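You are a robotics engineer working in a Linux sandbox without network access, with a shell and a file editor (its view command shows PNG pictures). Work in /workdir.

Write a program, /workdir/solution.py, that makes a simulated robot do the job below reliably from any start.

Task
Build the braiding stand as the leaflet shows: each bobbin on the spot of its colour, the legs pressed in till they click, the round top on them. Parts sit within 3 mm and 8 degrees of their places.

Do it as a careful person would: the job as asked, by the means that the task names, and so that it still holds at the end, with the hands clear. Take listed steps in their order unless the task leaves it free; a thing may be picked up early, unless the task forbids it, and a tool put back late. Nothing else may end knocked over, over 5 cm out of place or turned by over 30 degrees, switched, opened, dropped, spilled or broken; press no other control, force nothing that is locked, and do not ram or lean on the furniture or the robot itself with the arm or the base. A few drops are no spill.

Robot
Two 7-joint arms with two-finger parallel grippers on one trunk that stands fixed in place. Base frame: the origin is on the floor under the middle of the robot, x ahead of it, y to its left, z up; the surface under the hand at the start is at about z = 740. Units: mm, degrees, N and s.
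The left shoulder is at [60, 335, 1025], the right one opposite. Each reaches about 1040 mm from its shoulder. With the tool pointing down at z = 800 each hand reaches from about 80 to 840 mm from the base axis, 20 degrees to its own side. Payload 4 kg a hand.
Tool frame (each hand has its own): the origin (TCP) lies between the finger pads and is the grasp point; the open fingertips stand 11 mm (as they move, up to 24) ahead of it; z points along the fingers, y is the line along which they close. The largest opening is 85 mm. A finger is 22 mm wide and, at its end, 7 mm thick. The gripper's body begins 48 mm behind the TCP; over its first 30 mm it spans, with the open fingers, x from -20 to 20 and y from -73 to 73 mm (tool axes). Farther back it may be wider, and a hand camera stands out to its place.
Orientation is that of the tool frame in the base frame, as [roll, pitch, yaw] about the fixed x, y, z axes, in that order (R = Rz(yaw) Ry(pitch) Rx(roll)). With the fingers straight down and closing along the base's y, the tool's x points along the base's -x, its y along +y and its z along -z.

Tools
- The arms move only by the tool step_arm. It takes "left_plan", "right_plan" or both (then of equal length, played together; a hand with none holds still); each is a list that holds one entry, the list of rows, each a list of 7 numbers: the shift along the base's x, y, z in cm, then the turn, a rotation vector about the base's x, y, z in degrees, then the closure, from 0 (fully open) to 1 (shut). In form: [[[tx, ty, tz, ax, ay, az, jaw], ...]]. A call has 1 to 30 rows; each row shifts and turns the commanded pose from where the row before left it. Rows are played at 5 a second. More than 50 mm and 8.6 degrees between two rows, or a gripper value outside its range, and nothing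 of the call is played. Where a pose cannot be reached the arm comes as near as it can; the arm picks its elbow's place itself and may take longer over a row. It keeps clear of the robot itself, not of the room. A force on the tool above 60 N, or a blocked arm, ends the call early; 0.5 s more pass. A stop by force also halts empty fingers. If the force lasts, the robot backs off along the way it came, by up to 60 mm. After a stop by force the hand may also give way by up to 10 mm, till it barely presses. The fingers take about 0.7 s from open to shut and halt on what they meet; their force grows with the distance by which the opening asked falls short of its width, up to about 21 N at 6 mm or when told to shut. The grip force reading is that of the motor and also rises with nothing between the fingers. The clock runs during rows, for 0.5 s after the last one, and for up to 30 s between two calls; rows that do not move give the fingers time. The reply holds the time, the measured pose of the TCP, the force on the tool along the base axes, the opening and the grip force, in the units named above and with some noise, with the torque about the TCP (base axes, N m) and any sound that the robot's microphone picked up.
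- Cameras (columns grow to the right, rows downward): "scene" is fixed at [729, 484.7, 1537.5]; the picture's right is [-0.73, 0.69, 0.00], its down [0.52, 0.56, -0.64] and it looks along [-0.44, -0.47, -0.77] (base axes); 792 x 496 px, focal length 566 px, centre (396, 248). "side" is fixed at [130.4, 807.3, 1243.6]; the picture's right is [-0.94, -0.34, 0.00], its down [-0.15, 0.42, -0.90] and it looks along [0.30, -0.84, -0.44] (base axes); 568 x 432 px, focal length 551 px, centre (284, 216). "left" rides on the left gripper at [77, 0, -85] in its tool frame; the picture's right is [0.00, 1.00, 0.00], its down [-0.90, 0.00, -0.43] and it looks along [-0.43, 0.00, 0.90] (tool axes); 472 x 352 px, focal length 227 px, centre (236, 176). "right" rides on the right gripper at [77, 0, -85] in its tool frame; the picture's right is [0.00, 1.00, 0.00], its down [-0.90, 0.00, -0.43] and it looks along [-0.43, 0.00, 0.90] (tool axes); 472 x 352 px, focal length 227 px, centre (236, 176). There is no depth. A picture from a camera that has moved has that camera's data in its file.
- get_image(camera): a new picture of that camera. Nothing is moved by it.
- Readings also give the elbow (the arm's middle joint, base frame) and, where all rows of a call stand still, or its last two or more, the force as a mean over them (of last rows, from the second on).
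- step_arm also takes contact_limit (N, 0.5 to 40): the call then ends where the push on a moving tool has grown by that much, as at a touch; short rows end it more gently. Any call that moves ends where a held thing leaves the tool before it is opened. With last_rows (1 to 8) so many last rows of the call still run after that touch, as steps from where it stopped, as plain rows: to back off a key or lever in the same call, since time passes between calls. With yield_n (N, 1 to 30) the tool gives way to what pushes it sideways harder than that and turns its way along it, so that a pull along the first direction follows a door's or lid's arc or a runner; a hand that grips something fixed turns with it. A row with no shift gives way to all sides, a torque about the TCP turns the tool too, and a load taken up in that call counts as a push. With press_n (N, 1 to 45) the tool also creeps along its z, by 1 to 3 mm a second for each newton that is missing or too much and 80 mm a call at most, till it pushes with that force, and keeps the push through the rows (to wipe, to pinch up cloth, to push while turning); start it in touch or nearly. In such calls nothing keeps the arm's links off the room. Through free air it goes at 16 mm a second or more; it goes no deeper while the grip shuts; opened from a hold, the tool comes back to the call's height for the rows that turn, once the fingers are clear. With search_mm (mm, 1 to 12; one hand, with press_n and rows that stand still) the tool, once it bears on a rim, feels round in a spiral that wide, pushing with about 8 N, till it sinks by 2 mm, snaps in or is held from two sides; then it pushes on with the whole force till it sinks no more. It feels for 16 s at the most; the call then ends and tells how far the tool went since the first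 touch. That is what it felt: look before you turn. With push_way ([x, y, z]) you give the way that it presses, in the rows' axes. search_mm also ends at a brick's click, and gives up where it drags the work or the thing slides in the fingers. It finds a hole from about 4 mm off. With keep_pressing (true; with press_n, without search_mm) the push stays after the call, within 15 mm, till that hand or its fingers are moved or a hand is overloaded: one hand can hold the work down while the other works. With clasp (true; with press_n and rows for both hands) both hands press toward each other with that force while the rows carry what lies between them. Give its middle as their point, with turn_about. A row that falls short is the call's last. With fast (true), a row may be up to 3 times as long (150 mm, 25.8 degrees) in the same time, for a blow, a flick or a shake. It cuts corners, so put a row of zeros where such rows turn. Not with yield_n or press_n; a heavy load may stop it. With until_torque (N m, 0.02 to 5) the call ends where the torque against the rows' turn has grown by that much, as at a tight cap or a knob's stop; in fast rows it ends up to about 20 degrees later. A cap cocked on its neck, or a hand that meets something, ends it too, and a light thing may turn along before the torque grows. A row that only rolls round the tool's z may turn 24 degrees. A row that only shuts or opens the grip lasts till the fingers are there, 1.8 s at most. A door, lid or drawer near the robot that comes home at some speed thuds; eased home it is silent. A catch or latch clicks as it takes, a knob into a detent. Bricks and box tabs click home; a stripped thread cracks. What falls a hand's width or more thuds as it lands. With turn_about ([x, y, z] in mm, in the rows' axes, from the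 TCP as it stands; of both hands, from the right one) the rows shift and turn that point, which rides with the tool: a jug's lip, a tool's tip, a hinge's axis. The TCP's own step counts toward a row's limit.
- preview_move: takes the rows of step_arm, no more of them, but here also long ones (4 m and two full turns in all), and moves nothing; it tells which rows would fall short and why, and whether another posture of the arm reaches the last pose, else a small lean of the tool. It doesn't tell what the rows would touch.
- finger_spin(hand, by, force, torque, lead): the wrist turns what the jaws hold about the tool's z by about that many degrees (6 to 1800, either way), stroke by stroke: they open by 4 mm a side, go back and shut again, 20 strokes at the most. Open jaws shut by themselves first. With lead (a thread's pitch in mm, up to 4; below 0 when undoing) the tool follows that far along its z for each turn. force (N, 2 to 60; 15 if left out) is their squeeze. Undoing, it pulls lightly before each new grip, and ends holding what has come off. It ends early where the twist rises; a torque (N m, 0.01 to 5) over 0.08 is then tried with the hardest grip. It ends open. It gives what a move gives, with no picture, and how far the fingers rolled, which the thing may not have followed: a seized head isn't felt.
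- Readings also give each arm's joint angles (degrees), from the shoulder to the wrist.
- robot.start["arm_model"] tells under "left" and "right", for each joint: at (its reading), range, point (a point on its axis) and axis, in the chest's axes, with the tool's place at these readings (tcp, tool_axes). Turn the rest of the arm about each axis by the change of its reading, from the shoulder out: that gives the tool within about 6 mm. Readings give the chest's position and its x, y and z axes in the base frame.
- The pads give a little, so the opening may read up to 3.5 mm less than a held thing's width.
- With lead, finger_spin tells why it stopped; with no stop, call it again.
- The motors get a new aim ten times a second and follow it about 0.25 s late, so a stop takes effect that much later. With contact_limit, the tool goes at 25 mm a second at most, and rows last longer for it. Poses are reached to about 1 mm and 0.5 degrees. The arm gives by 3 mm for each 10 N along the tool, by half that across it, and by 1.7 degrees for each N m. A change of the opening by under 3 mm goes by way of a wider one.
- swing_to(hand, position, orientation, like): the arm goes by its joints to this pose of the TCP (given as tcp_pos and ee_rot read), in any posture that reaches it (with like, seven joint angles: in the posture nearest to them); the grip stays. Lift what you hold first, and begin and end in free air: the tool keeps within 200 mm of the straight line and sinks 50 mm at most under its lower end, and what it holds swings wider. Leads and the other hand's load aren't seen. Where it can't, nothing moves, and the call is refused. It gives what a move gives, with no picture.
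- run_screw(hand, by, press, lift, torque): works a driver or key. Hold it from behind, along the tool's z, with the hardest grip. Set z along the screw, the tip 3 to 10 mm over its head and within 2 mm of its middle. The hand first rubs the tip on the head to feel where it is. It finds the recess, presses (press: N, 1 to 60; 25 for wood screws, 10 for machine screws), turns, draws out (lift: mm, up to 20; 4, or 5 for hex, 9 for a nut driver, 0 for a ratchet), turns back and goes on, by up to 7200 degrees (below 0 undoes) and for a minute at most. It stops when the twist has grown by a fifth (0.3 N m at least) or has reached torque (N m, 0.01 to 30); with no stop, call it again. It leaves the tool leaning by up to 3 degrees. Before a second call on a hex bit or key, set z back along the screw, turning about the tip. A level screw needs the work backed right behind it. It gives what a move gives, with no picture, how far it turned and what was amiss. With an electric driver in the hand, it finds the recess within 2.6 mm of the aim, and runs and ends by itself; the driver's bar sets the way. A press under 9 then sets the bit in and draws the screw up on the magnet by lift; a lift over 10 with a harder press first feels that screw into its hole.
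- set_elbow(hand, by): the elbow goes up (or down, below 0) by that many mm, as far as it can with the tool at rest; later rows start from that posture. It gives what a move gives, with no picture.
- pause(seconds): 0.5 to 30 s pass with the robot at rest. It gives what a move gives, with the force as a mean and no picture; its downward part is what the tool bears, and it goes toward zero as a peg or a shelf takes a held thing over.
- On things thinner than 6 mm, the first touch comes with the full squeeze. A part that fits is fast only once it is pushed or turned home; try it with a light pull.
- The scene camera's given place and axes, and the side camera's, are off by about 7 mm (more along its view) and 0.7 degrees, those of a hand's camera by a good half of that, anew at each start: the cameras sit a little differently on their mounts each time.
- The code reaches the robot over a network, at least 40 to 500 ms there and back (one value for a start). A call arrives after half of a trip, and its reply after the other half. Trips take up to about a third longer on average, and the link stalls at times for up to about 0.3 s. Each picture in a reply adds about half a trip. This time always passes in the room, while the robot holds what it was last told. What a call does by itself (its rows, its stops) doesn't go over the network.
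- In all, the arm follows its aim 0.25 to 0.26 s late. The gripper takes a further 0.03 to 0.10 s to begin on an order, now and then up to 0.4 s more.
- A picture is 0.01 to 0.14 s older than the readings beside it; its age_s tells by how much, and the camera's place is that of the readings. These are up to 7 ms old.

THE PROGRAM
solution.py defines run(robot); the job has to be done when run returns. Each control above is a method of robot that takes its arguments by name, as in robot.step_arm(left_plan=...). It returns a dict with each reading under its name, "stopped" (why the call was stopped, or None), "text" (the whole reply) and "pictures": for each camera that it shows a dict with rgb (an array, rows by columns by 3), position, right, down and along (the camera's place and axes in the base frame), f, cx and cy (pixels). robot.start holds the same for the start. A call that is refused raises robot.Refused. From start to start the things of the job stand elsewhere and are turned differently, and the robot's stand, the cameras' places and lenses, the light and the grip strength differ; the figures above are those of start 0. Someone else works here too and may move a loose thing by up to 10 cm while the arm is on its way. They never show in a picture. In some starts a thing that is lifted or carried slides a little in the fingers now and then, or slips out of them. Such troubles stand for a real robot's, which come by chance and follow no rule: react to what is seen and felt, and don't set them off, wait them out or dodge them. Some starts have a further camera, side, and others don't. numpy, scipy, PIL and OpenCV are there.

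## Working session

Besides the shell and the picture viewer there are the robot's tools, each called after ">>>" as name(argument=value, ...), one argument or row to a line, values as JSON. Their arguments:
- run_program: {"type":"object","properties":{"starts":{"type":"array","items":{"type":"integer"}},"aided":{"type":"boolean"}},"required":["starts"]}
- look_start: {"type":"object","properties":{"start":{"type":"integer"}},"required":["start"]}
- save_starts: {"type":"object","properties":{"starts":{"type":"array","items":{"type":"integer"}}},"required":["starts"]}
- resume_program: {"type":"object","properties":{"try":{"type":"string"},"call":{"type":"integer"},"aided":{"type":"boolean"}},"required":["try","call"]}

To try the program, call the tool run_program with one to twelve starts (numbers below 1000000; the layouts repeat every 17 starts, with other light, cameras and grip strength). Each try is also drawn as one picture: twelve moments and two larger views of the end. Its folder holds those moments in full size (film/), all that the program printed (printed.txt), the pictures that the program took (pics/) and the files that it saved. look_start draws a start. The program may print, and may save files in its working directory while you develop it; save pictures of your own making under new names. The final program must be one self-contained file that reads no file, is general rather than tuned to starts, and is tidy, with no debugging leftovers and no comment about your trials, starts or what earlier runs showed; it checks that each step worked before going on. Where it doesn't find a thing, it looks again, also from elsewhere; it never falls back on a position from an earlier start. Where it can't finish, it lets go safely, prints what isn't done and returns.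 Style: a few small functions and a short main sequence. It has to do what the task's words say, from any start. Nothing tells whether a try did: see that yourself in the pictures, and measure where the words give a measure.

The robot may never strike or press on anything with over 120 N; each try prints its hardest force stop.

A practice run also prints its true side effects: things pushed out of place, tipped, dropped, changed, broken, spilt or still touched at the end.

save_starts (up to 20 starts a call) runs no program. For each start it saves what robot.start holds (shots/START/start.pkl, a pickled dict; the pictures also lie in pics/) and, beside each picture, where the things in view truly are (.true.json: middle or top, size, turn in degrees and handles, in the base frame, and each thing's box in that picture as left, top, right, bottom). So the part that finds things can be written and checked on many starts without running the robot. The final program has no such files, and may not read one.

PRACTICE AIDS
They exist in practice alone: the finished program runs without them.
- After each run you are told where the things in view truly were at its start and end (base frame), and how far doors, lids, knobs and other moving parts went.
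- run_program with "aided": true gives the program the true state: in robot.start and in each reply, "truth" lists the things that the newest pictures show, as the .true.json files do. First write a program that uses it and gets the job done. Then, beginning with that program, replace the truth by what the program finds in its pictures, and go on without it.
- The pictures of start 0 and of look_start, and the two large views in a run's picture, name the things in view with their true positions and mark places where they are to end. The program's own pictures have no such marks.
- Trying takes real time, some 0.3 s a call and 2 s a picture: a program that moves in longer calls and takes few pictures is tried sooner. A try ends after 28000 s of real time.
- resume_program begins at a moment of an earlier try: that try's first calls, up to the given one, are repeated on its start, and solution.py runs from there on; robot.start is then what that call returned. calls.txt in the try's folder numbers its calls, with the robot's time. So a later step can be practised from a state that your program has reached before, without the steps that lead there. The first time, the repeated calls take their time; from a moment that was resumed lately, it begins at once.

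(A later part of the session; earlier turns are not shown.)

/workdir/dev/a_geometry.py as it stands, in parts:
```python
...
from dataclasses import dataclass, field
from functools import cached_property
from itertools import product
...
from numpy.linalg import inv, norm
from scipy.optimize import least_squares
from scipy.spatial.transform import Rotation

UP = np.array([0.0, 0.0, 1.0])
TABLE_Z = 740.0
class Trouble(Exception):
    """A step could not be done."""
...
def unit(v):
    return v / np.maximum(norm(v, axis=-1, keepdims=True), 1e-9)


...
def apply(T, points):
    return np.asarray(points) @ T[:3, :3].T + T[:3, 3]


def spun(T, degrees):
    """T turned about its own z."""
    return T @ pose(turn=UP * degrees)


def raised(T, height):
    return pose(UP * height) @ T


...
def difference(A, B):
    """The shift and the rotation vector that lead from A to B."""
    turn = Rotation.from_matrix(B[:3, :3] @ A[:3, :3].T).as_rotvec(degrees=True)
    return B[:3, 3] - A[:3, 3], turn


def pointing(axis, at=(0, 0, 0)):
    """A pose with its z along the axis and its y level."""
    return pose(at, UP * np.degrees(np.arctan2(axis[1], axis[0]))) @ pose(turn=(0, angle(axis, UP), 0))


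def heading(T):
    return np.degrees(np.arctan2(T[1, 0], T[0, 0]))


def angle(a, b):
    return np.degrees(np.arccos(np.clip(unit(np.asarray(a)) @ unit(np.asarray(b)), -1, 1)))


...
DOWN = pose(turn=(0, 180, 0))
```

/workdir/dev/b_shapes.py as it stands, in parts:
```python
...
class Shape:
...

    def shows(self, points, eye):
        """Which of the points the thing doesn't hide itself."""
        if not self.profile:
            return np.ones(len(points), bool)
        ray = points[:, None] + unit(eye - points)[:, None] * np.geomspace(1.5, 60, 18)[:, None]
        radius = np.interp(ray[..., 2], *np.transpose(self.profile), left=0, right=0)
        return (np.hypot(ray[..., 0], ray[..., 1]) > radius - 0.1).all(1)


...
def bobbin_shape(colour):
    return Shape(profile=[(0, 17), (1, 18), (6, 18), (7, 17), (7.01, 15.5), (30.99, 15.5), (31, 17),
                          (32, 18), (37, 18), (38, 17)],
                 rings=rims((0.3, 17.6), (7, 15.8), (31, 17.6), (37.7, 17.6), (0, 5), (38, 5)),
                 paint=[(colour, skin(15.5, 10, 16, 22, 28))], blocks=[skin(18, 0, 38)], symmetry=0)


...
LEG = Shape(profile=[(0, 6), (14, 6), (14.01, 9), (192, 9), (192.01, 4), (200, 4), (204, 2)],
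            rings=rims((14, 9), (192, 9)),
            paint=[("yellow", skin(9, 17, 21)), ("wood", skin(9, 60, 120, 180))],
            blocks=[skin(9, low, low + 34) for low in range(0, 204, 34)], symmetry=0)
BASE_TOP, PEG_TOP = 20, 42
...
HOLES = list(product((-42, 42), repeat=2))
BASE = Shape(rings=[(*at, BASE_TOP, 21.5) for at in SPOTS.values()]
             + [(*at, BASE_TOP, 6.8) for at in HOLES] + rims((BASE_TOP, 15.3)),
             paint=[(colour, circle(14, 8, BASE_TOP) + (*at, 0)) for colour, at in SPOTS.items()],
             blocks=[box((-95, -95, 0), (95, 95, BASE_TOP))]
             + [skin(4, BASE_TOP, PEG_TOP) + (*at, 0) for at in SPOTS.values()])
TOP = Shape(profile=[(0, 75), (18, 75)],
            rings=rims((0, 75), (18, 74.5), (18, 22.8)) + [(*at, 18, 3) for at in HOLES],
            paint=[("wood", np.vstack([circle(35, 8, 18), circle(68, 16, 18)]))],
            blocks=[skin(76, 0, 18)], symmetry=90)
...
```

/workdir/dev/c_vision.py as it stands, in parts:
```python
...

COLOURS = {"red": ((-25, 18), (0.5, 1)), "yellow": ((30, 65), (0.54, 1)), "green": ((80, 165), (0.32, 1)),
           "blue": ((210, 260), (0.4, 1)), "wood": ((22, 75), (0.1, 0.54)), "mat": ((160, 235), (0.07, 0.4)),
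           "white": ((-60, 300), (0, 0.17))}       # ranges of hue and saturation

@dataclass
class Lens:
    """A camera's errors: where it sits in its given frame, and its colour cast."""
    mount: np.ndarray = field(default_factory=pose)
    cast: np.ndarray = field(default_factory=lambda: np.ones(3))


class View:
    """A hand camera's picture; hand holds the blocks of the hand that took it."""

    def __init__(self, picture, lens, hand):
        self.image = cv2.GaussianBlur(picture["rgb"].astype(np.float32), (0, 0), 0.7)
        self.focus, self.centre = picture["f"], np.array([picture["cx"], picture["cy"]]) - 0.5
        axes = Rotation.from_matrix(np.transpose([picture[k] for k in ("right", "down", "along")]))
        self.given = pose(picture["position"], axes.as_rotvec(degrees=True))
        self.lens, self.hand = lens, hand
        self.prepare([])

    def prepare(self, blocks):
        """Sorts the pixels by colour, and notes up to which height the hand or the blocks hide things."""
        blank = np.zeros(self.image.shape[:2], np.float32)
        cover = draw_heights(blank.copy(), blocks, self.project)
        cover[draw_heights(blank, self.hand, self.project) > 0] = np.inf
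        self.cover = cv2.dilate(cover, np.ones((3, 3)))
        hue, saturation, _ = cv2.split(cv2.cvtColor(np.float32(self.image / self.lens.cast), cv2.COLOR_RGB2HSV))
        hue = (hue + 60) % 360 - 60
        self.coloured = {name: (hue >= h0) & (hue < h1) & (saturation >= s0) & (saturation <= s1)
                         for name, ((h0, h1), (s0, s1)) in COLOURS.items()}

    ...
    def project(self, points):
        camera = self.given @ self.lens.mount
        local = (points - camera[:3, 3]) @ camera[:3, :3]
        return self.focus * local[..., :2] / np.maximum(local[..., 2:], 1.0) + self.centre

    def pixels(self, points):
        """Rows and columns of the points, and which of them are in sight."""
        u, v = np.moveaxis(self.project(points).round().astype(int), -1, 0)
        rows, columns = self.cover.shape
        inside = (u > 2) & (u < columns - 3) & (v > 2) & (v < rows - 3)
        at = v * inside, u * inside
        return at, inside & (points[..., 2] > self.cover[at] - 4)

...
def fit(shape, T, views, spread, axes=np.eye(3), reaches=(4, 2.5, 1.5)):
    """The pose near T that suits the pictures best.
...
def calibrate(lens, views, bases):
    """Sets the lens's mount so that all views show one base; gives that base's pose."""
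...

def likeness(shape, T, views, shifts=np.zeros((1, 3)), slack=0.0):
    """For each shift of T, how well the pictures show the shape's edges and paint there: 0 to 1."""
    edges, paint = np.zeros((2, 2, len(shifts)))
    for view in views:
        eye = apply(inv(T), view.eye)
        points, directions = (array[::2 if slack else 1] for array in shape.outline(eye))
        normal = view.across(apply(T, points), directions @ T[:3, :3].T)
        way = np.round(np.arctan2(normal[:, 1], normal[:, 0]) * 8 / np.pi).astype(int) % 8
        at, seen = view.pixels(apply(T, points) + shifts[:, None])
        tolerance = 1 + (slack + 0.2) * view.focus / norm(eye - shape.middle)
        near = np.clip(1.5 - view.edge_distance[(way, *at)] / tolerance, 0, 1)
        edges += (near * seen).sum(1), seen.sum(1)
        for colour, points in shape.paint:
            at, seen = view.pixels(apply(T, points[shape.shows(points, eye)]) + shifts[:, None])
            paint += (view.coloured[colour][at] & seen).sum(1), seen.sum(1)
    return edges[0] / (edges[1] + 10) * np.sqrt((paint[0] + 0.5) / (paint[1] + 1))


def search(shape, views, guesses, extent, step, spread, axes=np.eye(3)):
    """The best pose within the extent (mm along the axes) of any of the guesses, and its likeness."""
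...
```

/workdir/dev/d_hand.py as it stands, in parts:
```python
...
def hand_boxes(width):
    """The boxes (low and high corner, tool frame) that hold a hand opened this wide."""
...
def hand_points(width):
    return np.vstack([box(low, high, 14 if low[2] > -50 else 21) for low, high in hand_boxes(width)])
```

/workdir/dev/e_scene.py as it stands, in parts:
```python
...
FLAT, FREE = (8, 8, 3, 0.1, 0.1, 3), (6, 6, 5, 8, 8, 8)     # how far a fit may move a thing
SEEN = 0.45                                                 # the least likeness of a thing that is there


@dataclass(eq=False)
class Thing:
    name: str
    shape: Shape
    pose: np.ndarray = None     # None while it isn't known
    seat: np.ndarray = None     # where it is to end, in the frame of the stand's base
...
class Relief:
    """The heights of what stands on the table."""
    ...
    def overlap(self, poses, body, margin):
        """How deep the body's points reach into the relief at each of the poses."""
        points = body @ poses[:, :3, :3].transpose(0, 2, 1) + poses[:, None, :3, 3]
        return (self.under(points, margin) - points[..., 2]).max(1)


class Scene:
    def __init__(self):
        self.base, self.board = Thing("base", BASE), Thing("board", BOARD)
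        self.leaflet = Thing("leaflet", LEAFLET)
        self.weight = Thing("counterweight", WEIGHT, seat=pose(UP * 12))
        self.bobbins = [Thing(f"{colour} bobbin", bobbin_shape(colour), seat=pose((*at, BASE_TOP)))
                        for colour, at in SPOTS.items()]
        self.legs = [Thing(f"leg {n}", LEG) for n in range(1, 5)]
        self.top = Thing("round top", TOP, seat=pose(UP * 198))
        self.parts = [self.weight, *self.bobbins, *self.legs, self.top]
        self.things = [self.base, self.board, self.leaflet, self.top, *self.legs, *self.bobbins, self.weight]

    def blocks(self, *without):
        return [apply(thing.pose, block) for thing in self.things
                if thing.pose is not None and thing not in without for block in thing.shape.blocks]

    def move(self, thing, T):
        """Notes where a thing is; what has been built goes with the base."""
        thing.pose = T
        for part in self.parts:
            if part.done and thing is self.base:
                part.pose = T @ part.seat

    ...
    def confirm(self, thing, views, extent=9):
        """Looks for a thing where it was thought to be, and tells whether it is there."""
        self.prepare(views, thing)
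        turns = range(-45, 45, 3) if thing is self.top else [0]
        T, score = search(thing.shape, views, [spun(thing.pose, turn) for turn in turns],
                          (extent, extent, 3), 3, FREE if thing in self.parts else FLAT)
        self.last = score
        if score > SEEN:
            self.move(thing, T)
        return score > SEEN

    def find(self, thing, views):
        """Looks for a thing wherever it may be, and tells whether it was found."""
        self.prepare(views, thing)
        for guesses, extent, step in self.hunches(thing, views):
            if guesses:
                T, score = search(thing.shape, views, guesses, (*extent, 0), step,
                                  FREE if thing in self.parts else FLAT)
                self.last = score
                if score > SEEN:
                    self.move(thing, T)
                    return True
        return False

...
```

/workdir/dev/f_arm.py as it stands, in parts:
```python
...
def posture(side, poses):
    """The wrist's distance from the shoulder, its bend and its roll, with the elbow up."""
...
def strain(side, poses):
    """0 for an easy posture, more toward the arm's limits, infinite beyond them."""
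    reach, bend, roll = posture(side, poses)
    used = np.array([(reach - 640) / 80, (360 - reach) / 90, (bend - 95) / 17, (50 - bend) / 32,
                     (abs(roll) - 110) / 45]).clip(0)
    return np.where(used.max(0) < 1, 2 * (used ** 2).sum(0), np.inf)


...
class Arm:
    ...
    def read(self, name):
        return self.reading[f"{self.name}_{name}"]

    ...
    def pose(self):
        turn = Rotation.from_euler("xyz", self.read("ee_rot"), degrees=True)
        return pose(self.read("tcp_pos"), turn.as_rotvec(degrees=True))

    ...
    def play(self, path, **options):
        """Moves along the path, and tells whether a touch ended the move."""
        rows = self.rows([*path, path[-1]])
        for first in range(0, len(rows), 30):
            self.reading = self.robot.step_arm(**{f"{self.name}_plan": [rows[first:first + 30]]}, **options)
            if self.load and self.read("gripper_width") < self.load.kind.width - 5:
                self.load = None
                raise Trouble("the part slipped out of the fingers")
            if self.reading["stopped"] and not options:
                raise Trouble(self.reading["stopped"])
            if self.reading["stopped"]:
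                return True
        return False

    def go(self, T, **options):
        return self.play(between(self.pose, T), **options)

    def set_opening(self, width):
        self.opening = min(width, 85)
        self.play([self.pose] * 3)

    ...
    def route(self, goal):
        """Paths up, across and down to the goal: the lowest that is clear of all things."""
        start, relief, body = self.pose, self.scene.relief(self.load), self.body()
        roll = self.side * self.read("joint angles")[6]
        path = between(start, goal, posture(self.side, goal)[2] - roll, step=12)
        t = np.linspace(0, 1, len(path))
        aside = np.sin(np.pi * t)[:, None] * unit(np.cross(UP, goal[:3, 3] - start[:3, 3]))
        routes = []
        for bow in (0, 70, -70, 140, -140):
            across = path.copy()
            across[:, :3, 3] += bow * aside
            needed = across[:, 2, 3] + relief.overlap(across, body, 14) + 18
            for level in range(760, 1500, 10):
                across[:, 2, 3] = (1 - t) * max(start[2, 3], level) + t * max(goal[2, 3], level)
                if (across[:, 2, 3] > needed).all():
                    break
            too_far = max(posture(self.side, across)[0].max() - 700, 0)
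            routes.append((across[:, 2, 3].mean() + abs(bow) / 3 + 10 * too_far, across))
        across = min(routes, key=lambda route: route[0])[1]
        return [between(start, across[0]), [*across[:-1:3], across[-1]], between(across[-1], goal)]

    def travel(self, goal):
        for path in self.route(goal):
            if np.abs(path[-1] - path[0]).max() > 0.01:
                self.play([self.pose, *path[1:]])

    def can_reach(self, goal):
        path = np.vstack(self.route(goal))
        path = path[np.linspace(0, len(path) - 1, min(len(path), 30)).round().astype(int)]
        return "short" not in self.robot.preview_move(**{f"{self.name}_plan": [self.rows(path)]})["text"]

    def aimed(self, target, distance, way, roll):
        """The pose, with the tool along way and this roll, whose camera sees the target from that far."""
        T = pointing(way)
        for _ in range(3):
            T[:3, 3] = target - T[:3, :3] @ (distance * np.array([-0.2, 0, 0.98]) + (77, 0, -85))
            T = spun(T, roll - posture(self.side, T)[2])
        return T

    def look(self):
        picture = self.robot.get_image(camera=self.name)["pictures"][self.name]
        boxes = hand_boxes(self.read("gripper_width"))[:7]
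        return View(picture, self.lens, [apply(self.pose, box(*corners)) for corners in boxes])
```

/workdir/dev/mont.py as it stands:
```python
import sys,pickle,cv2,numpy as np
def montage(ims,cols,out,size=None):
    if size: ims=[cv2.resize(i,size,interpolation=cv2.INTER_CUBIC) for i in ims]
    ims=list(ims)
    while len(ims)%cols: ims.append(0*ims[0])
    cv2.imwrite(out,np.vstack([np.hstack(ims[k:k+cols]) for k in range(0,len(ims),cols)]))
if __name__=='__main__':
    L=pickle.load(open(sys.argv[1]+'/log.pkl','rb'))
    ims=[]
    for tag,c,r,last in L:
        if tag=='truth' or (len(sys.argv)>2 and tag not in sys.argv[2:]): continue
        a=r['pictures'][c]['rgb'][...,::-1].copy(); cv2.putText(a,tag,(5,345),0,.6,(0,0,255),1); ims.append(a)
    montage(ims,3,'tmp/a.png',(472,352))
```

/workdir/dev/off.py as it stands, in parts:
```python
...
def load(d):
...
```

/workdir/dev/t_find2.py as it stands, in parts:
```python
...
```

```bash
cd /workdir && python - <<'E'
e=open('dev/e_scene.py').read()
e=e.replace('''@dataclass(eq=False)
class Thing:
    name: str
    shape: Shape
''','''@dataclass
class Kind:
    """How a part is handled."""
    width: float            # between the pads
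    entry: float            # how far it goes into or onto its place
    heights: tuple          # at which the pads may hold it
    leans: tuple            # of the tool against the part's axis
    offsets: tuple = (0,)   # of the pads' middle from that axis

    def grasps(self):
        """The tool's poses in the part's frame, each with a cost."""
        for height, lean, offset, depth in product(self.heights, self.leans, self.offsets, (10, 16, 24)):
            if depth < 24 or lean > 30:
                yield (pose((0, offset, height), (0, lean, 0)) @ DOWN @ pose(UP * -depth),
                       (depth - 10) / 4 + abs(height - self.heights[0]) / 6 + abs(lean) / 10)


LEANS = (0, 15, -15, 25, -25, 35, -35, 45, -45, 55, -55)


@dataclass(eq=False)
class Thing:
    name: str
    shape: Shape
    kind: Kind = None
''')
e=e.replace('''WEIGHT, seat=pose(UP * 12))''','''WEIGHT, Kind(28, 8, (24, 20), LEANS), seat=pose(UP * 12))''')
e=e.replace('''bobbin_shape(colour), seat=pose((*at, BASE_TOP)))
                        for colour''','''bobbin_shape(colour), Kind(36, 22, (16, 19, 22), LEANS),
                              seat=pose((*at, BASE_TOP))) for colour''')
e=e.replace('''[Thing(f"leg {n}", LEG) for n in range(1, 5)]''','''[Thing(f"leg {n}", LEG, Kind(18, 14, (172,), (0, 15, -15, 25, 45, 55)))
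                     for n in range(1, 5)]''')
e=e.replace('''TOP, seat=pose(UP * 198))''','''TOP, Kind(55, 12, (14,), (0, 12, -12), (47.5, -47.5)),
                         seat=pose(UP * 198))''')
e=e.replace('''    def move(self''','''    def relief(self, *without):
        """As long as the tall things aren't known, they are taken to stand everywhere."""
        known = all(thing.pose is not None for thing in (self.leaflet, self.board))
        return Relief(self.blocks(*without), TABLE_Z if known else TABLE_Z + 275)

    def move(self''')
e=e.replace("SEEN = 0.45 ","SEEN = 0.30 ")
open('dev/e_scene.py','w').write(e)
c=open('dev/c_vision.py').read()
c=c.replace('''        self.image = cv2.GaussianBlur(picture["rgb"].astype(np.float32), (0, 0), 0.7)
''','''        self.rgb = picture["rgb"].astype(np.float32)
        self.image = cv2.GaussianBlur(self.rgb, (0, 0), 0.7)
''').replace("np.float32(self.image / self.lens.cast)","np.float32(self.rgb / self.lens.cast)")
c=c.replace("(slack + 0.2)","(slack + 0.6)")
c=c.replace('''points[shape.shows(points, eye)]) + shifts''','''points[shape.shows(points, eye, 0.55)]) + shifts''')
c=c.replace('''"blue": ((210, 260), (0.4, 1))''','''"blue": ((212, 270), (0.3, 1))''').replace('"green": ((80, 165), (0.32, 1))','"green": ((75, 165), (0.3, 1))').replace('"yellow": ((30, 65), (0.54, 1))','"yellow": ((30, 65), (0.5, 1))').replace("(0.1, 0.54))","(0.1, 0.5))").replace('"mat": ((160, 235), (0.07, 0.4))','"mat": ((160, 225), (0.07, 0.4))')
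open('dev/c_vision.py','w').write(c)
b=open('dev/b_shapes.py').read()
b=b.replace('''    def shows(self, points, eye):
        """Which of the points the thing doesn't hide itself."""''','''    def shows(self, points, eye, room=-0.02):
        """Which of the points the thing doesn't hide itself; with room, by a clear angle."""''')
b=b.replace('''        ray = points[:, None] + unit(eye - points)[:, None] * np.geomspace(1.5, 60, 18)[:, None]
        radius = np.interp(ray[..., 2], *np.transpose(self.profile), left=0, right=0)
        return (np.hypot(ray[..., 0], ray[..., 1]) > radius - 0.1).all(1)''','''        steps = np.geomspace(1.5, 60, 18)
        ray = points[:, None] + unit(eye - points)[:, None] * steps[:, None]
        radius = np.interp(ray[..., 2], *np.transpose(self.profile), left=-9, right=-9)
        return (np.hypot(ray[..., 0], ray[..., 1]) > radius + room * np.minimum(steps, 4)).all(1)''')
b=b.replace("room=-0.02","room=-0.05")
open('dev/b_shapes.py','w').write(b)
E
sed -i 's/shape.shows(points, eye, 0.55)/shape.shows(points, eye, 0.35)/' dev/c_vision.py
cat > dev/g_job.py <<'E'


# ---------------------------------------------------------------- looking about

def call_on(arm, arms):
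    """Parks the other arm, so that this one has the table to itself."""
    for other in arms:
        place = pose((330, 500 * other.side, 1100)) @ DOWN
        if other is not arm and norm(other.pose[:3, 3] - place[:3, 3]) > 10:
            roll = np.clip(other.side * other.read("joint angles")[6], -110, 110)
            other.travel(spun(place, roll - posture(other.side, place)[2]))


def view_from(arm, target, distance, lean, roll):
    """A picture of the target, with the tool leaning forward and inward as given, clear of all things."""
    way = (lean[0], -arm.side * lean[1], -1)
    T = arm.aimed(target, distance, way, roll * np.sign(arm.side * arm.read("joint angles")[6]))
    arm.travel(raised(T, max(0, arm.scene.relief(arm.load).overlap(T[None], arm.body(), 20)[0] + 20)))
    return arm.look()


def sweep(arm):
    """Pictures of this arm's half of the table."""
    return [view_from(arm, np.array([x, y * arm.side, TABLE_Z]), 420, (x / 3000, 0), 110)
            for x, y in ((330, 380), (620, 380), (620, 90), (330, 90))]


def circle_round(arm, target, distance):
    """Pictures of one place from several sides."""
    return [view_from(arm, target, distance, lean, roll)
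            for lean, roll in (((0.1, 0.45), 130), ((0.4, 0), 75), ((0, 0.1), 15), ((0.25, -0.15), 130))]


def set_up(arm):
    """Finds the base and calibrates the arm's camera on it; gives the pictures taken."""
    scene, base = arm.scene, arm.scene.base
    for _ in range(3):
        views = sweep(arm)
        if any(scene.find(base, [view], sure=0.45) for view in views[::-1]):
            close = circle_round(arm, base.pose[:3, 3], 350)
            scene.prepare(close, base)
            found = [search(BASE, [view], [base.pose], (18, 18, 0), 6, FLAT)[0] for view in close]
            base.pose = calibrate(arm.lens, close, found)
            if min(likeness(BASE, base.pose, [view])[0] for view in close) > 0.55:
                arm.lens.cast = colour_cast(close, base.pose)
                return views + close
    raise Trouble(f"the {arm.name} camera doesn't find the base")


def locate(thing, arms, views=()):
    """Finds a thing in these pictures, else from near where it last was, else anywhere on the table."""
    scene = arms[0].scene
    if views and scene.find(thing, views):
        return
    last = scene.base.pose if thing.pose is None else thing.pose
    order = sorted(arms, key=lambda arm: (not arm.load, -arm.side * last[1, 3]))
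    call_on(order[0], arms)
    views = circle_round(order[0], np.array([*last[:2, 3], TABLE_Z]), 340)
    for arm in order:
        if scene.find(thing, views):
            return
        call_on(arm, arms)
        views += sweep(arm)
    if not scene.find(thing, views):
        raise Trouble(f"the {thing.name} is nowhere to be seen")


def survey(arms):
    scene, views = arms[0].scene, []
    for arm in arms:
        call_on(arm, arms)
        views += set_up(arm)
    for thing in scene.things[1:]:
        locate(thing, arms, views)


# ---------------------------------------------------------------- choosing a grasp

def settled(part):
    """The part's pose with its y level; one that is nearly upright is taken as upright."""
    height = part.kind.heights[0]
    axis = part.pose[:3, 2] if angle(part.pose[:3, 2], UP) > 10 else UP
    return pointing(axis, apply(part.pose, UP * height) - height * axis)


def turns(T, step):
    return np.array([spun(T, degrees) for degrees in range(0, 360, step or 15)])


def effort(arm, poses, relief, body):
    """What each pose costs in strain, tilt and closeness to things; infinite where it won't do."""
    lifted = raised(poses, 70)
    tilt = np.degrees(np.arccos(-poses[:, 2, 2].clip(-1, 1)))
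    cost = np.maximum(strain(arm.side, poses), strain(arm.side, lifted)) + (tilt / 40) ** 2
    cost += abs(posture(arm.side, poses)[2] - arm.side * arm.read("joint angles")[6]) / 400
    cost[(tilt > 60) | (abs(poses[:, 2, 1]) > 0.15)] = np.inf
    for margin, price in ((4, np.inf), (8, 2), (16, 1)):
        open_ = np.isfinite(cost)
        cost[open_] += np.where(relief.overlap(poses[open_], body, margin) > -1.5, price, 0)
    return cost


def easiest(arm, poses, costs):
    """The cheapest of the poses that the arm can really reach, or None."""
    return next((poses[k] for k in np.argsort(costs)[:3]
                 if np.isfinite(costs[k]) and arm.can_reach(poses[k])), None)


def choose_grasp(part, goal, arms):
    """An arm and a pose from which it can bring the part to the goal."""
    relief, plans = arms[0].scene.relief(part), []
    body = np.vstack([hand_points(part.kind.width + SPARE), hand_points(part.kind.width)])
    for arm, (grasp, cost) in product(arms, part.kind.grasps()):
        ends = [turns(T, 0) @ grasp for T in (settled(part), goal)]
        costs = [effort(arm, poses, relief, body) for poses in ends]
        plans.append((cost + costs[0].min() + costs[1].min(), arm, ends, costs))
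    for cost, arm, ends, costs in sorted(plans, key=lambda plan: plan[0])[:8]:
        if np.isfinite(cost):
            call_on(arm, arms)
            start, end = map(partial(easiest, arm), ends, costs)
            if start is not None and end is not None:
                return arm, start
    return None, None


# ---------------------------------------------------------------- handling a part

SPARE = 14      # the fingers open this much wider than a part


def pick(arm, part, grasp):
    """Takes the part, after making sure from close by that it is still there."""
    grip, views = inv(grasp) @ settled(part), []
    arm.set_opening(part.kind.width + SPARE)
    for height in (85, 40):
        arm.travel(raised(grasp, height))
        views.append(arm.look())
        if not arm.scene.confirm(part, views):
            raise Trouble(f"the {part.name} isn't where it was")
        planned, grasp = grasp, settled(part) @ inv(grip)
        if norm(difference(planned, grasp)[1]) > 15:
            raise Trouble(f"the {part.name} doesn't lie as it seemed to")
    arm.go(raised(grasp, 38))
    if arm.go(grasp, contact_limit=4):
        raise Trouble(f"the hand met something on its way to the {part.name}")
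    grip = inv(arm.pose) @ part.pose
    arm.set_opening(0)
    if abs(arm.read("gripper_width") - part.kind.width) > 5.5:
        raise Trouble(f"the fingers didn't close on the {part.name}")
    arm.load, arm.grip = part, grip
    arm.go(raised(arm.pose, 45))
    check_grip(arm)


def check_grip(arm):
    """Measures how the part sits in the fingers; gives the picture."""
    part, view, tool = arm.load, arm.look(), arm.pose
    arm.scene.prepare([view], part)
    if part.shape is TOP:
        guesses, spread = [spun(part.pose, turn) for turn in range(-45, 45, 3)], (3, 2, 3, 2, 4, 4)
    else:
        guesses = [tool @ pose(turn=(0, turn, 0)) @ arm.grip for turn in range(-24, 25, 2)]
        spread = (3, 2, 3, 1, 3, 1)
    T, score = search(part.shape, [view], guesses, (8, 0, 14), 2, spread, tool[:3, :3])
    if score < SEEN:
        raise Trouble(f"the {part.name} isn't seen in the fingers")
    part.pose, arm.grip = T, inv(tool) @ T
    return view


def over(arm, goal, height):
    """The tool's pose, with the least turn, that holds the part this high over the goal."""
    part, step = arm.pose @ arm.grip, arm.load.shape.symmetry or 0.01
    return raised(spun(goal, step * round(heading(inv(goal) @ part) / step)), height) @ inv(arm.grip)


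def carry(arm, goal, height):
    """Brings the part over the goal, turned so that the hand has room there."""
    part = arm.load
    poses = turns(goal, part.shape.symmetry) @ inv(arm.grip)
    body = hand_points(part.kind.width + SPARE)
    end = easiest(arm, poses, effort(arm, poses, arm.scene.relief(part), body))
    if end is None:
        raise Trouble(f"there is no room for the hand at the place of the {part.name}")
    if part.shape is TOP:
        end = end @ pose((0, 4.5 * arm.grip[1, 3], 0))
    arm.travel(raised(end, height))


def insert(arm, arms, feel):
    """Brings the held part into its place, steering by the pictures; tells whether it went home."""
    part, base = arm.load, arm.scene.base
    entry = part.kind.entry
    carry(arm, base.pose @ part.seat, entry + 40)
    if not arm.scene.confirm(base, [check_grip(arm)]):
        locate(base, arms)
        return False
    arm.travel(over(arm, base.pose @ part.seat, entry + 25))
    for _ in range(4):
        if arm.go(over(arm, base.pose @ part.seat, entry + 5), contact_limit=4):
            return False
        views = [check_grip(arm)]
        if part.shape is not TOP:
            arm.scene.prepare(views, base)
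            arm.scene.move(base, fit(BASE, base.pose, views, (2, 2, 1, 0.1, 0.1, 1)))
        off = apply(inv(base.pose @ part.seat), part.pose[:3, 3])
        if norm(off[:2]) < 0.7 and angle(part.pose[:3, 2], UP) < 2:
            break
    goal = base.pose @ part.seat
    arm.go(raised(arm.pose, -off[2] - 5), contact_limit=5)
    if feel and short_of(arm, goal) > 3:
        arm.play([arm.pose] * 2, press_n=8, search_mm=4, push_way=[0, 0, -1])
    return short_of(arm, goal) < 3 and (part.shape is not LEG or "snap" in arm.reading["text"])


def short_of(arm, goal):
    return (arm.pose @ arm.grip)[2, 3] - goal[2, 3]


def let_go(arm):
    part, arm.load = arm.load, None
    part.pose = arm.pose @ arm.grip
    arm.set_opening(part.kind.width + SPARE)
    arm.go(raised(arm.pose, 65))


def in_place(part, scene):
    off = inv(scene.base.pose @ part.seat) @ part.pose
    return norm(off[:3, 3]) < 3 and angle(off[:3, 2], UP) < 8


def install(part, arms):
    scene = arms[0].scene
    for _ in range(5):
        try:
            arm, grasp = choose_grasp(part, scene.base.pose @ part.seat, arms)
            if not arm:
                raise Trouble(f"no hand can bring the {part.name} to its place")
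            pick(arm, part, grasp)
            for attempt in range(4):
                if insert(arm, arms, feel=attempt > 0):
                    break
            let_go(arm)
            views = [arm.look()]
            if scene.confirm(part, views) and in_place(part, scene):
                part.done = True
                return
            raise Trouble(f"the {part.name} isn't in its place")
        except Trouble as trouble:
            print(trouble)
            if any(arm.load for arm in arms):
                raise
            locate(part, arms)
    raise Trouble(f"the {part.name} couldn't be put in its place")


def share_out_holes(scene):
    """The leg nearest to the base goes to the farthest hole, so that none is carried over another."""
    way = np.mean([leg.pose[:3, 3] for leg in scene.legs], 0) - scene.base.pose[:3, 3]
    scene.legs.sort(key=lambda leg: leg.pose[:3, 3] @ way)
    seats = sorted((pose((*hole, 6)) for hole in HOLES), key=lambda seat: (scene.base.pose @ seat)[:3, 3] @ way)
    for leg, seat in zip(scene.legs, seats):
        leg.seat = seat


def run(robot):
    scene = Scene()
    arms = [Arm(robot, name, scene) for name in ("right", "left")]
    try:
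        survey(arms)
        share_out_holes(scene)
        for part in [scene.weight, *scene.bobbins, *scene.legs, scene.top]:
            install(part, arms)
    except Trouble as trouble:
        print(trouble)
    call_on(None, arms)
    print("not done:", [part.name for part in scene.parts if not part.done])
E
python - <<'E'
a=open('/workdir/dev/a_geometry.py').read()
a=a.replace("import cached_property","import cached_property, partial").replace("from scipy.optimize import least_squares\n","")
open('/workdir/dev/a_geometry.py','w').write(a)
c=open('/workdir/dev/c_vision.py').read()
c=c.replace('''def likeness(''','''def colour_cast(views, base):
    """The camera's tint, from the red, green and blue spots, which add up to a known near-grey."""
    total = sum(np.median(np.vstack([view.image[view.pixels(apply(base, points))[0]] for view in views]), 0)
                for colour, points in BASE.paint if colour != "yellow") / (1.05, 1, 1.08)
    return total / total.mean()


def likeness(''')
open('/workdir/dev/c_vision.py','w').write(c)
e=open('/workdir/dev/e_scene.py').read()
e=e.replace("def find(self, thing, views):","def find(self, thing, views, sure=SEEN):").replace('''                if score > SEEN:
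                    self.move(thing, T)
                    return True''','''                if score > sure:
                    self.move(thing, T)
                    return True''')
open('/workdir/dev/e_scene.py','w').write(e)
f=open('/workdir/dev/f_arm.py').read()
f=f.replace('''        boxes = hand_boxes''','''        if self.load:
            self.load.pose = self.pose @ self.grip
        boxes = hand_boxes''').replace('''        self.play([self.pose] * 3)''','''        self.play([self.pose] * 4)''')
f=f.replace("    def go(self","    def go(self")
open('/workdir/dev/f_arm.py','w').write(f)
E
cat > dev/hook.py <<'E'


# ---- development hook: records every call, traces the steps
import pickle as _pickle, traceback as _tb, time as _time
np.set_printoptions(suppress=True, linewidth=200, precision=1)
_S = {'truth': {}, 'n': 0, 't': 0, 'pics': 0}
def _say(*a): print(f"[{_S['n']} {_S['t']:.0f}s p{_S['pics']}]", *a)
class _Spy:
    def __init__(s, robot):
        s._r, s.start, s.Refused = robot, robot.start, robot.Refused
        s.log = [('start', {}, robot.start)]
    def __getattr__(s, name):
        def call(**kw):
            out = getattr(s._r, name)(**kw)
            s.log.append((name, kw, out)); _S['n'] += 1; _S['t'] = out.get('time_s', _S['t'])
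            if name == 'get_image': _S['pics'] += 1; _S['truth'] = out.get('truth', [])
            else:
                odd = [l for l in out['text'].split('\n') if any(w in l for w in ('heard', 'stopped', 'short', 'reach', 'felt', 'search', 'sank'))]
                if odd: _say('   >', ' | '.join(l[:170] for l in odd), {k: v for k, v in kw.items() if 'plan' not in k}, [out.get(k[:-4] + 'wrist_force') for k in kw if 'plan' in k])
            return out
        return call
def _err(thing):
    if thing.pose is None: return ''
    key = thing.name.split()[0]
    c = apply(thing.pose, thing.shape.middle)
    tt = [t for t in _S['truth'] if key in t['name']]
    tilt = angle(thing.pose[:3, 2], UP)
    if not tt: return f"at {c} tilt {tilt:.1f}"
    t = min(tt, key=lambda t: norm(c - t['centre']))
    return f"at {c} tilt {tilt:.1f}/{t['tilt']} err {c - t['centre']}"
def _wrap(owner, name, tell):
    f = owner[name] if isinstance(owner, dict) else getattr(owner, name)
    def g(*a, **k):
        t = _time.process_time()
        r = f(*a, **k)
        m = tell(r, *a, **k)
        if m: _say(name, m, f"({_time.process_time() - t:.0f}s)" if _time.process_time() - t > 3 else '')
        return r
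    owner.__setitem__(name, g) if isinstance(owner, dict) else setattr(owner, name, g)
_G = globals()
_wrap(_G, 'search', lambda r, *a, **k: _S.__setitem__('score', r[1]))
_wrap(Scene, 'find', lambda r, s, th, v, **k: f"{th.name} {r} {_S.get('score', 0):.2f} {_err(th)}")
_wrap(Scene, 'confirm', lambda r, s, th, v, **k: f"{th.name} {r} {_S['score']:.2f} {_err(th)}")
_wrap(_G, 'calibrate', lambda r, lens, v, b: f"{np.r_[difference(pose(), lens.mount)]} {[round(float(likeness(BASE, r, [x])[0]), 2) for x in v]}")
_wrap(_G, 'check_grip', lambda r, arm: f"{_S['score']:.2f} w {arm.read('gripper_width')} grip {arm.grip[:3, 3]} axis {np.degrees(arm.grip[:2, 2])} {_err(arm.load)}" + (f" off {apply(inv(arm.scene.base.pose @ arm.load.seat), arm.load.pose[:3, 3])}" if arm.load.seat is not None else ''))
_wrap(_G, 'choose_grasp', lambda r, part, *a, **k: f"===== {part.name} " + (f"{r[0].name} {r[1][:3, 3]} z {r[1][:3, 2] * 10} posture {np.array(posture(r[0].side, r[1]))}" if r[0] else 'NONE'))
_wrap(_G, 'insert', lambda r, arm, *a, **k: f"{r} short {short_of(arm, arm.scene.base.pose @ arm.load.seat):.1f}" if arm.load else str(r))
_run = run
def run(robot):
    spy = _Spy(robot)
    try:
        _run(spy)
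    except Exception:
        _tb.print_exc(file=__import__('sys').stdout)
    finally:
        _pickle.dump(spy.log, open('log.pkl', 'wb'))
E
cat > mk.sh <<'E'
#!/bin/bash
cd /workdir; cat dev/[a-h]_*.py > solution.py; [ "$1" = final ] || cat dev/hook.py >> solution.py; python -c "import solution" && wc -l solution.py
E
chmod +x mk.sh; ./mk.sh; export OMP_NUM_THREADS=1 OPENBLAS_NUM_THREADS=1; (python dev/t_find2.py 1 2 3 5 8 9 > tmp/o1 2>&1 & python dev/t_find2.py 10 11 12 14 15 16 > tmp/o2 2>&1; wait); cat tmp/o1 tmp/o2 | sed 's/base.*leg [0-9.]* e[0-9]* |//'
```

```text
1026 solution.py
start1  red 0.56 e3 t87/90 (3s) | gree 0.75 e1 t6/0 (3s) | yell 0.63 e1 (5s) | blue 0.43 e1 (4s) | coun 0.64 e1 (3s)
start2  red 0.68 e1 t6/0 (3s) | gree 0.66 e0 t4/0 | yell 0.70 e1 t5/0 (4s) | blue 0.54 e1 t4/0 (3s) | coun 0.55 e1 t93/90 (4s)
start3  red 0.53 e2 t88/90 (4s) | gree 0.71 e1 (4s) | yell 0.68 e2 t6/0 (4s) | blue 0.60 e1 t4/0 (4s) | coun 0.59 e2 (4s)
start5  **red 0.50 e7 (4s) | gree 0.69 e1 t6/0 (6s) | yell 0.75 e2 t6/0 (5s) | blue 0.38 e3 t9/21 (5s) | coun 0.67 e1 (3s)
start8  red 0.62 e2 t3/0 (5s) | gree 0.57 e2 t5/0 (4s) | yell 0.58 e2 t4/0 (4s) | **blue 0.39 e5 t98/90 (3s) | coun 0.55 e1 (3s)
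start9  red 0.71 e1 t7/0 (3s) | gree 0.70 e1 t7/0 (4s) | yell 0.63 e1 t92/90 (5s) | blue 0.68 e2 t7/0 | coun 0.65 e1 (3s)
start10  red 0.74 e1 t7/0 (3s) | gree 0.60 e1 t5/0 (3s) | yell 0.61 e2 (5s) | blue 0.62 e2 t7/0 | coun 0.63 e2 (3s)
start11  red 0.69 e2 t7/0 (4s) | gree 0.70 e1 t5/0 | yell 0.64 e1 t5/0 (5s) | blue 0.61 e1 t6/0 (3s) | coun 0.69 e0 (4s)
start12  red 0.65 e2 t6/0 (5s) | gree 0.63 e3 t5/0 (4s) | yell 0.74 e2 t4/0 (6s) | blue 0.63 e2 t6/0 (3s) | coun 0.63 e2 (5s)
start14  red 0.52 e3 t6/0 (5s) | gree 0.57 e2 t90/90 (3s) | yell 0.74 e2 t5/0 (5s) | blue 0.50 e2 t6/0 | coun 0.65 e2 (4s)
start15  red 0.62 e0 t8/0 | gree 0.55 e2 | yell 0.59 e1 (4s) | blue 0.48 e3 t5/0 | coun 0.57 e2 (4s)
start16  red 0.43 e3 t4/0 (4s) | **gree 0.46 e5 t90/90 (4s) | yell 0.63 e1 t6/0 (4s) | blue 0.58 e2 t5/0 (4s) | coun 0.61 e2 (3s)
```

>>> run_program(
  starts=[0],
  aided=true,
)

```text
start 0: the program ran to its end; ended at 208 s after 98 calls; force stops 0; side effects: none; picture: runs/008_start0/film.png
truly, at the start (base frame, mm): round braiding top middle [455.0, -240.0, 773.0], turned -90.0 degrees; red silk bobbin middle [313.0, -333.0, 771.0], turned -21.0 degrees; blue silk bobbin middle [286.0, 162.0, 771.0], turned -75.0 degrees; yellow silk bobbin middle [297.0, 332.0, 771.0], turned -45.0 degrees; green silk bobbin middle [259.0, -205.0, 771.0], turned -33.0 degrees; brass counterweight middle [257.0, -52.0, 776.0], turned -10.0 degrees; stand leg middle [410.0, 265.0, 860.0], turned -90.0 degrees; stand leg middle [410.0, 205.0, 860.0], turned -90.0 degrees; stand leg middle [480.0, 265.0, 860.0], turned -90.0 degrees; stand leg middle [480.0, 205.0, 860.0], turned -90.0 degrees; braiding stand base middle [410.0, 5.0, 773.0], turned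 -90.0 degrees; braiding stand board middle [390.0, 5.0, 756.0], turned -90.0 degrees; braiding stand leaflet middle [677.0, 83.0, 873.0], turned -92.0 degrees
truly, at the end (base frame, mm): round braiding top middle [455.0, -240.0, 773.0], turned -90.0 degrees; red silk bobbin middle [313.0, -333.0, 771.0], turned -21.0 degrees; blue silk bobbin middle [286.0, 162.0, 771.0], turned -75.0 degrees; yellow silk bobbin middle [297.0, 332.0, 771.0], turned -44.0 degrees; green silk bobbin middle [259.0, -205.0, 771.0], turned -33.0 degrees; brass counterweight middle [410.0, 5.0, 788.0], turned 45.0 degrees; stand leg middle [410.0, 265.0, 860.0], turned -90.0 degrees; stand leg middle [410.0, 205.0, 860.0], turned -90.0 degrees; stand leg middle [480.0, 265.0, 860.0], turned -90.0 degrees; stand leg middle [480.0, 205.0, 860.0], turned -90.0 degrees
1.7] tilt 4.5/0 err [-0.4  0.8  0.7] 
[41 81s p16] find counterweight True 0.53 at [258.1 -51.6 777.4] tilt 0.3/0 err [1.1 0.4 1.4] (3s)
[42 81s p16]    > every row is in reach {} [None]
[43 81s p16]    > every row is in reach {} [None]
[43 81s p16] choose_grasp ===== counterweight left [258.1 -51.6 787.4] z [  0.   0. -10.] posture [440.4  34.1 102.1] 
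[46 112s p17] confirm counterweight True 0.71 at [259.4 -51.7 775.9] tilt 1.7/0 err [ 2.4  0.3 -0.1] 
[49 116s p18] confirm counterweight True 0.78 at [259.7 -51.6 775.7] tilt 1.7/0 err [ 2.7  0.4 -0.3] 
[54 124s p19] check_grip 0.76 w 27.7 grip [-0.3 -0.3 37.5] axis [-1.9  0.4] at [261.4 -51.1 818.1] tilt 1.8/0 err [ 4.4  0.9 -1.9] off [-150.2  -54.9   29.8] 
[55 124s p19]    > every row is in reach {} [None]
[59 131s p20] check_grip 0.55 w 27.7 grip [-2.1 -0.2 39.5] axis [-1.3  0.5] at [411.1   5.2 834.8] tilt 0.4/2 err [ 2.1  6.2 -4.2] off [ 0.7  0.7 46.3] 
[59 131s p20] confirm base True 0.88 at [410.5   5.4 773.8] tilt 0.1/0 err [0.5 0.4 0.8] 
[62 135s p21] check_grip 0.57 w 27.7 grip [-3.6  0.2 46.3] axis [-7.8  0.5] at [411.6   9.6 795.1] tilt 6.7/1 err [  2.6   9.6 -10.9] off [0.2 1.6 6.4] 
[64 138s p22] check_grip 0.51 w 27.7 grip [-23.3   0.1  53. ] axis [5.8 0.5] at [415.5  19.7 797. ] tilt 14.0/8 err [  8.5  24.7 -15. ] off [ 7.2 19.3  8.9] 
[66 140s p23] check_grip 0.63 w 27.7 grip [-0.7 -0.  42. ] axis [-7.5  0.6] at [404.7 -10.  814.4] tilt 13.3/6 err [ 1.7  6.  -7.6] off [ -7.8 -20.8  26.2] 
[68 143s p24] check_grip 0.55 w 27.7 grip [-9.3 -0.1 41.7] axis [5.5 0.6] at [411.1   9.  803. ] tilt 13.0/7 err [ 3.1 10.  -5. ] off [ 2.6  8.3 15. ] 
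[69 146s p24]    > stopped in row 2 (left hand): the force on the tool changed by as much as was asked; the commanded pose now lies on the row's line, as far along as the tool got {'contact_limit': 5} [[0.5, 0.6, -0.9]]
[69 146s p24] insert True short 3.0 
[72 149s p25] confirm counterweight True 0.45 at [411.4   8.4 788.8] tilt 18.4/0 err [1.4 3.4 0.8] 
the counterweight isn't in its place
[80 167s p29] find counterweight False 0.21 at [411.4   8.4 788.8] tilt 18.4/0 err [1.4 3.4 0.8] 
[88 183s p33] find counterweight False 0.17 at [411.4   8.4 788.8] tilt 18.4/0 err [1.4 3.4 0.8] 
[97 201s p37] find counterweight False 0.16 at [411.4   8.4 788.8] tilt 18.4/0 err [1.4 3.4 0.8] 
the counterweight is nowhere to be seen
not done: ['counterweight', 'red bobbin', 'green bobbin', 'yellow bobbin', 'blue bobbin', 'leg 1', 'leg 2', 'leg 3', 'leg 4', 'round top']
```

```bash
cd /workdir && cat > dev/x_shapes.py <<'E'

import pickle
def run(robot):
    scene = Scene(); arms = [Arm(robot, name, scene) for name in ("right", "left")]
    survey(arms); out = []
    def shot(arm, tag):
        p = robot.get_image(camera=arm.name); out.append((tag, p['pictures'][arm.name], arm.lens.mount, arm.lens.cast, arm.pose, p.get('truth')))
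    def near(part, point, tag, dist=95):
        arm = arms[0] if point[1] < 0 else arms[1]; call_on(arm, arms)
        relief = scene.relief(); body = hand_points(85)
        n = 0
        for tilt, azs in ((10, (0, 90, 180, 270)), (40, range(0, 360, 45))):
            for az in azs:
                way = -(pose(turn=UP * az) @ pose(turn=(0, tilt, 0)))[:3, 2]
                C = []
                for sp in range(0, 360, 15):
                    T = spun(pointing(way), sp); T[:3, 3] = point - T[:3, :3] @ (dist * 1.45 * np.array([-0.3, 0, 0.95]) + (77, 0, -85)); C.append(T)
                C = np.array(C); c = strain(arm.side, C) + np.where(relief.overlap(C, body, 12) > -10, np.inf, 0) + 3 * C[:, 2, 0] * (tilt > 20)
                T = easiest(arm, C, c)
                if T is not None and n < 8: arm.travel(T); shot(arm, tag); n += 1
    lying = [p for p in scene.parts if angle(p.pose[:3, 2], UP) > 45][0]
    near(lying, apply(lying.pose, lying.shape.middle), 'lying')
    if lying is scene.weight:
        near(scene.bobbins[0], apply(scene.bobbins[0].pose, UP * 19), 'bobbin')
        near(None, apply(scene.legs[0].pose, UP * 195), 'legtop')
    else:
        near(scene.weight, apply(scene.weight.pose, UP * 24), 'weight')
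    pickle.dump(out, open('shots.pkl', 'wb'))
E
cat dev/[a-h]_*.py dev/x_shapes.py > solution.py; sed -i 's/if any(w in l for w in (.heard., .stopped., .short., .reach., .felt., .search., .sank.))\]/if any(w in l for w in ("heard", "stopped", "short", "out of reach", "felt", "search", "sank"))]/' dev/hook.py; grep -n "odd =" dev/hook.py
```

```text
18:                odd = [l for l in out['text'].split('\n') if any(w in l for w in ("heard", "stopped", "short", "out of reach", "felt", "search", "sank"))]
```

>>> run_program(
  starts=[2,14],
  aided=true,
)

```text
start 2: the program ran to its end; ended at 219 s after 136 calls; force stops 0; side effects: none; picture: runs/009_start2/film.png
truly, at the start (base frame, mm): round braiding top middle [605.0, -290.0, 773.0], turned -90.0 degrees; red silk bobbin middle [390.0, -187.0, 771.0], turned 6.0 degrees; blue silk bobbin middle [408.0, 309.0, 771.0], turned -180.0 degrees; yellow silk bobbin middle [526.0, 298.0, 771.0], turned 64.0 degrees; green silk bobbin middle [452.0, -289.0, 771.0], turned 165.0 degrees; brass counterweight middle [352.0, -21.0, 754.0], turned -90.0 degrees; stand leg middle [560.0, 215.0, 860.0], turned -90.0 degrees; stand leg middle [560.0, 155.0, 860.0], turned -90.0 degrees; stand leg middle [630.0, 215.0, 860.0], turned -90.0 degrees; stand leg middle [630.0, 155.0, 860.0], turned -90.0 degrees; braiding stand base middle [560.0, -45.0, 773.0], turned -90.0 degrees; braiding stand board middle [540.0, -45.0, 756.0], turned -90.0 degrees
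truly, at the end (base frame, mm): round braiding top middle [605.0, -290.0, 773.0], turned -90.0 degrees; red silk bobbin middle [390.0, -187.0, 771.0], turned 6.0 degrees; blue silk bobbin middle [408.0, 309.0, 771.0], turned -180.0 degrees; yellow silk bobbin middle [526.0, 298.0, 771.0], turned 64.0 degrees; green silk bobbin middle [452.0, -289.0, 771.0], turned 165.0 degrees; brass counterweight middle [352.0, -21.0, 754.0], turned -90.0 degrees; stand leg middle [560.0, 215.0, 860.0], turned -90.0 degrees; stand leg middle [560.0, 155.0, 860.0], turned -90.0 degrees; stand leg middle [630.0, 215.0, 860.0], turned -90.0 degrees; stand leg middle [630.0, 155.0, 860.0], turned -90.0 degrees; braiding stand base middle [560.0, -45.0, 773.0], turned -90.0 degrees; braiding stand board middle [540.0, -45.0, 756.0], turned -90.0 degrees; braiding stand leaflet middle [860.0, -141.0, 873.0], turned -76.0 degrees

start 14: the program ran to its end; ended at 170 s after 107 calls; force stops 0; side effects: none; picture: runs/009_start14/film.png
truly, at the start (base frame, mm): round braiding top middle [505.0, -190.0, 773.0], turned -90.0 degrees; red silk bobbin middle [326.0, -328.0, 759.0], turned 110.0 degrees; blue silk bobbin middle [580.0, 387.0, 771.0], turned -92.0 degrees; yellow silk bobbin middle [319.0, -37.0, 771.0], turned 134.0 degrees; green silk bobbin middle [429.0, -342.0, 758.0], turned -177.0 degrees; brass counterweight middle [288.0, -217.0, 776.0], turned 29.0 degrees; stand leg middle [460.0, 315.0, 860.0], turned -90.0 degrees; stand leg middle [460.0, 255.0, 860.0], turned -90.0 degrees; stand leg middle [530.0, 315.0, 860.0], turned -90.0 degrees; stand leg middle [530.0, 255.0, 860.0], turned -90.0 degrees; braiding stand base middle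 [460.0, 55.0, 773.0], turned -90.0 degrees; braiding stand board middle [440.0, 55.0, 756.0], turned -90.0 degrees; braiding stand leaflet middle [760.0, 1.0, 873.0], turned -79.0 degrees
truly, at the end (base frame, mm): round braiding top middle [505.0, -190.0, 773.0], turned -90.0 degrees; red silk bobbin middle [326.0, -328.0, 759.0], turned 110.0 degrees; blue silk bobbin middle [580.0, 387.0, 771.0], turned -92.0 degrees; yellow silk bobbin middle [319.0, -37.0, 771.0], turned 134.0 degrees; green silk bobbin middle [429.0, -342.0, 758.0], turned -177.0 degrees; brass counterweight middle [366.0, -158.0, 776.0], turned 26.0 degrees; stand leg middle [460.0, 315.0, 860.0], turned -90.0 degrees; stand leg middle [460.0, 255.0, 860.0], turned -90.0 degrees; stand leg middle [530.0, 315.0, 860.0], turned -90.0 degrees; stand leg middle [530.0, 255.0, 860.0], turned -90.0 degrees; braiding stand base middle [460.0, 55.0, 773.0], turned -90.0 degrees; braiding stand board middle [440.0, 55.0, 756.0], turned -90.0 degrees
```

```bash
cd /workdir && cat > dev/shots.py <<'E'
exec(open('/workdir/dev/off.py').read())
def shots(n,tag):
    S=pickle.load(open(f'runs/009_start{n}/shots.pkl','rb'))
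    return [(View(p,Lens(m,c),[apply(T,box(*b)) for b in hand_boxes(85)[:7]]),p,tr) for t,p,m,c,T,tr in S if t==tag]
def crop(v,p,pt,r,s):
    c=v.project(np.array(pt,float)).round(); return cv2.warpAffine(p['rgb'][...,::-1],np.array([[s,0,-(c[0]-r)*s],[0,s,-(c[1]-r)*s]],float),(2*r*s,2*r*s),flags=cv2.INTER_CUBIC)
E
cat > tmp/m.py <<'E'
exec(open('/workdir/dev/shots.py').read())
ims=[]
for n,tag,pt in ((14,'lying',(429,-342,758)),(2,'lying',(352,-21,754)),(2,'bobbin',(390,-187,771)),(2,'legtop',(560,155,950))):
    S=shots(n,tag); print(len(S))
    ims+=[crop(v,p,pt,45,3) for v,p,_ in (S[1:]+S)[:7]]
montage(ims,7,'tmp/a.png')
E
python tmp/m.py
```

```text
8
8
8
8
```

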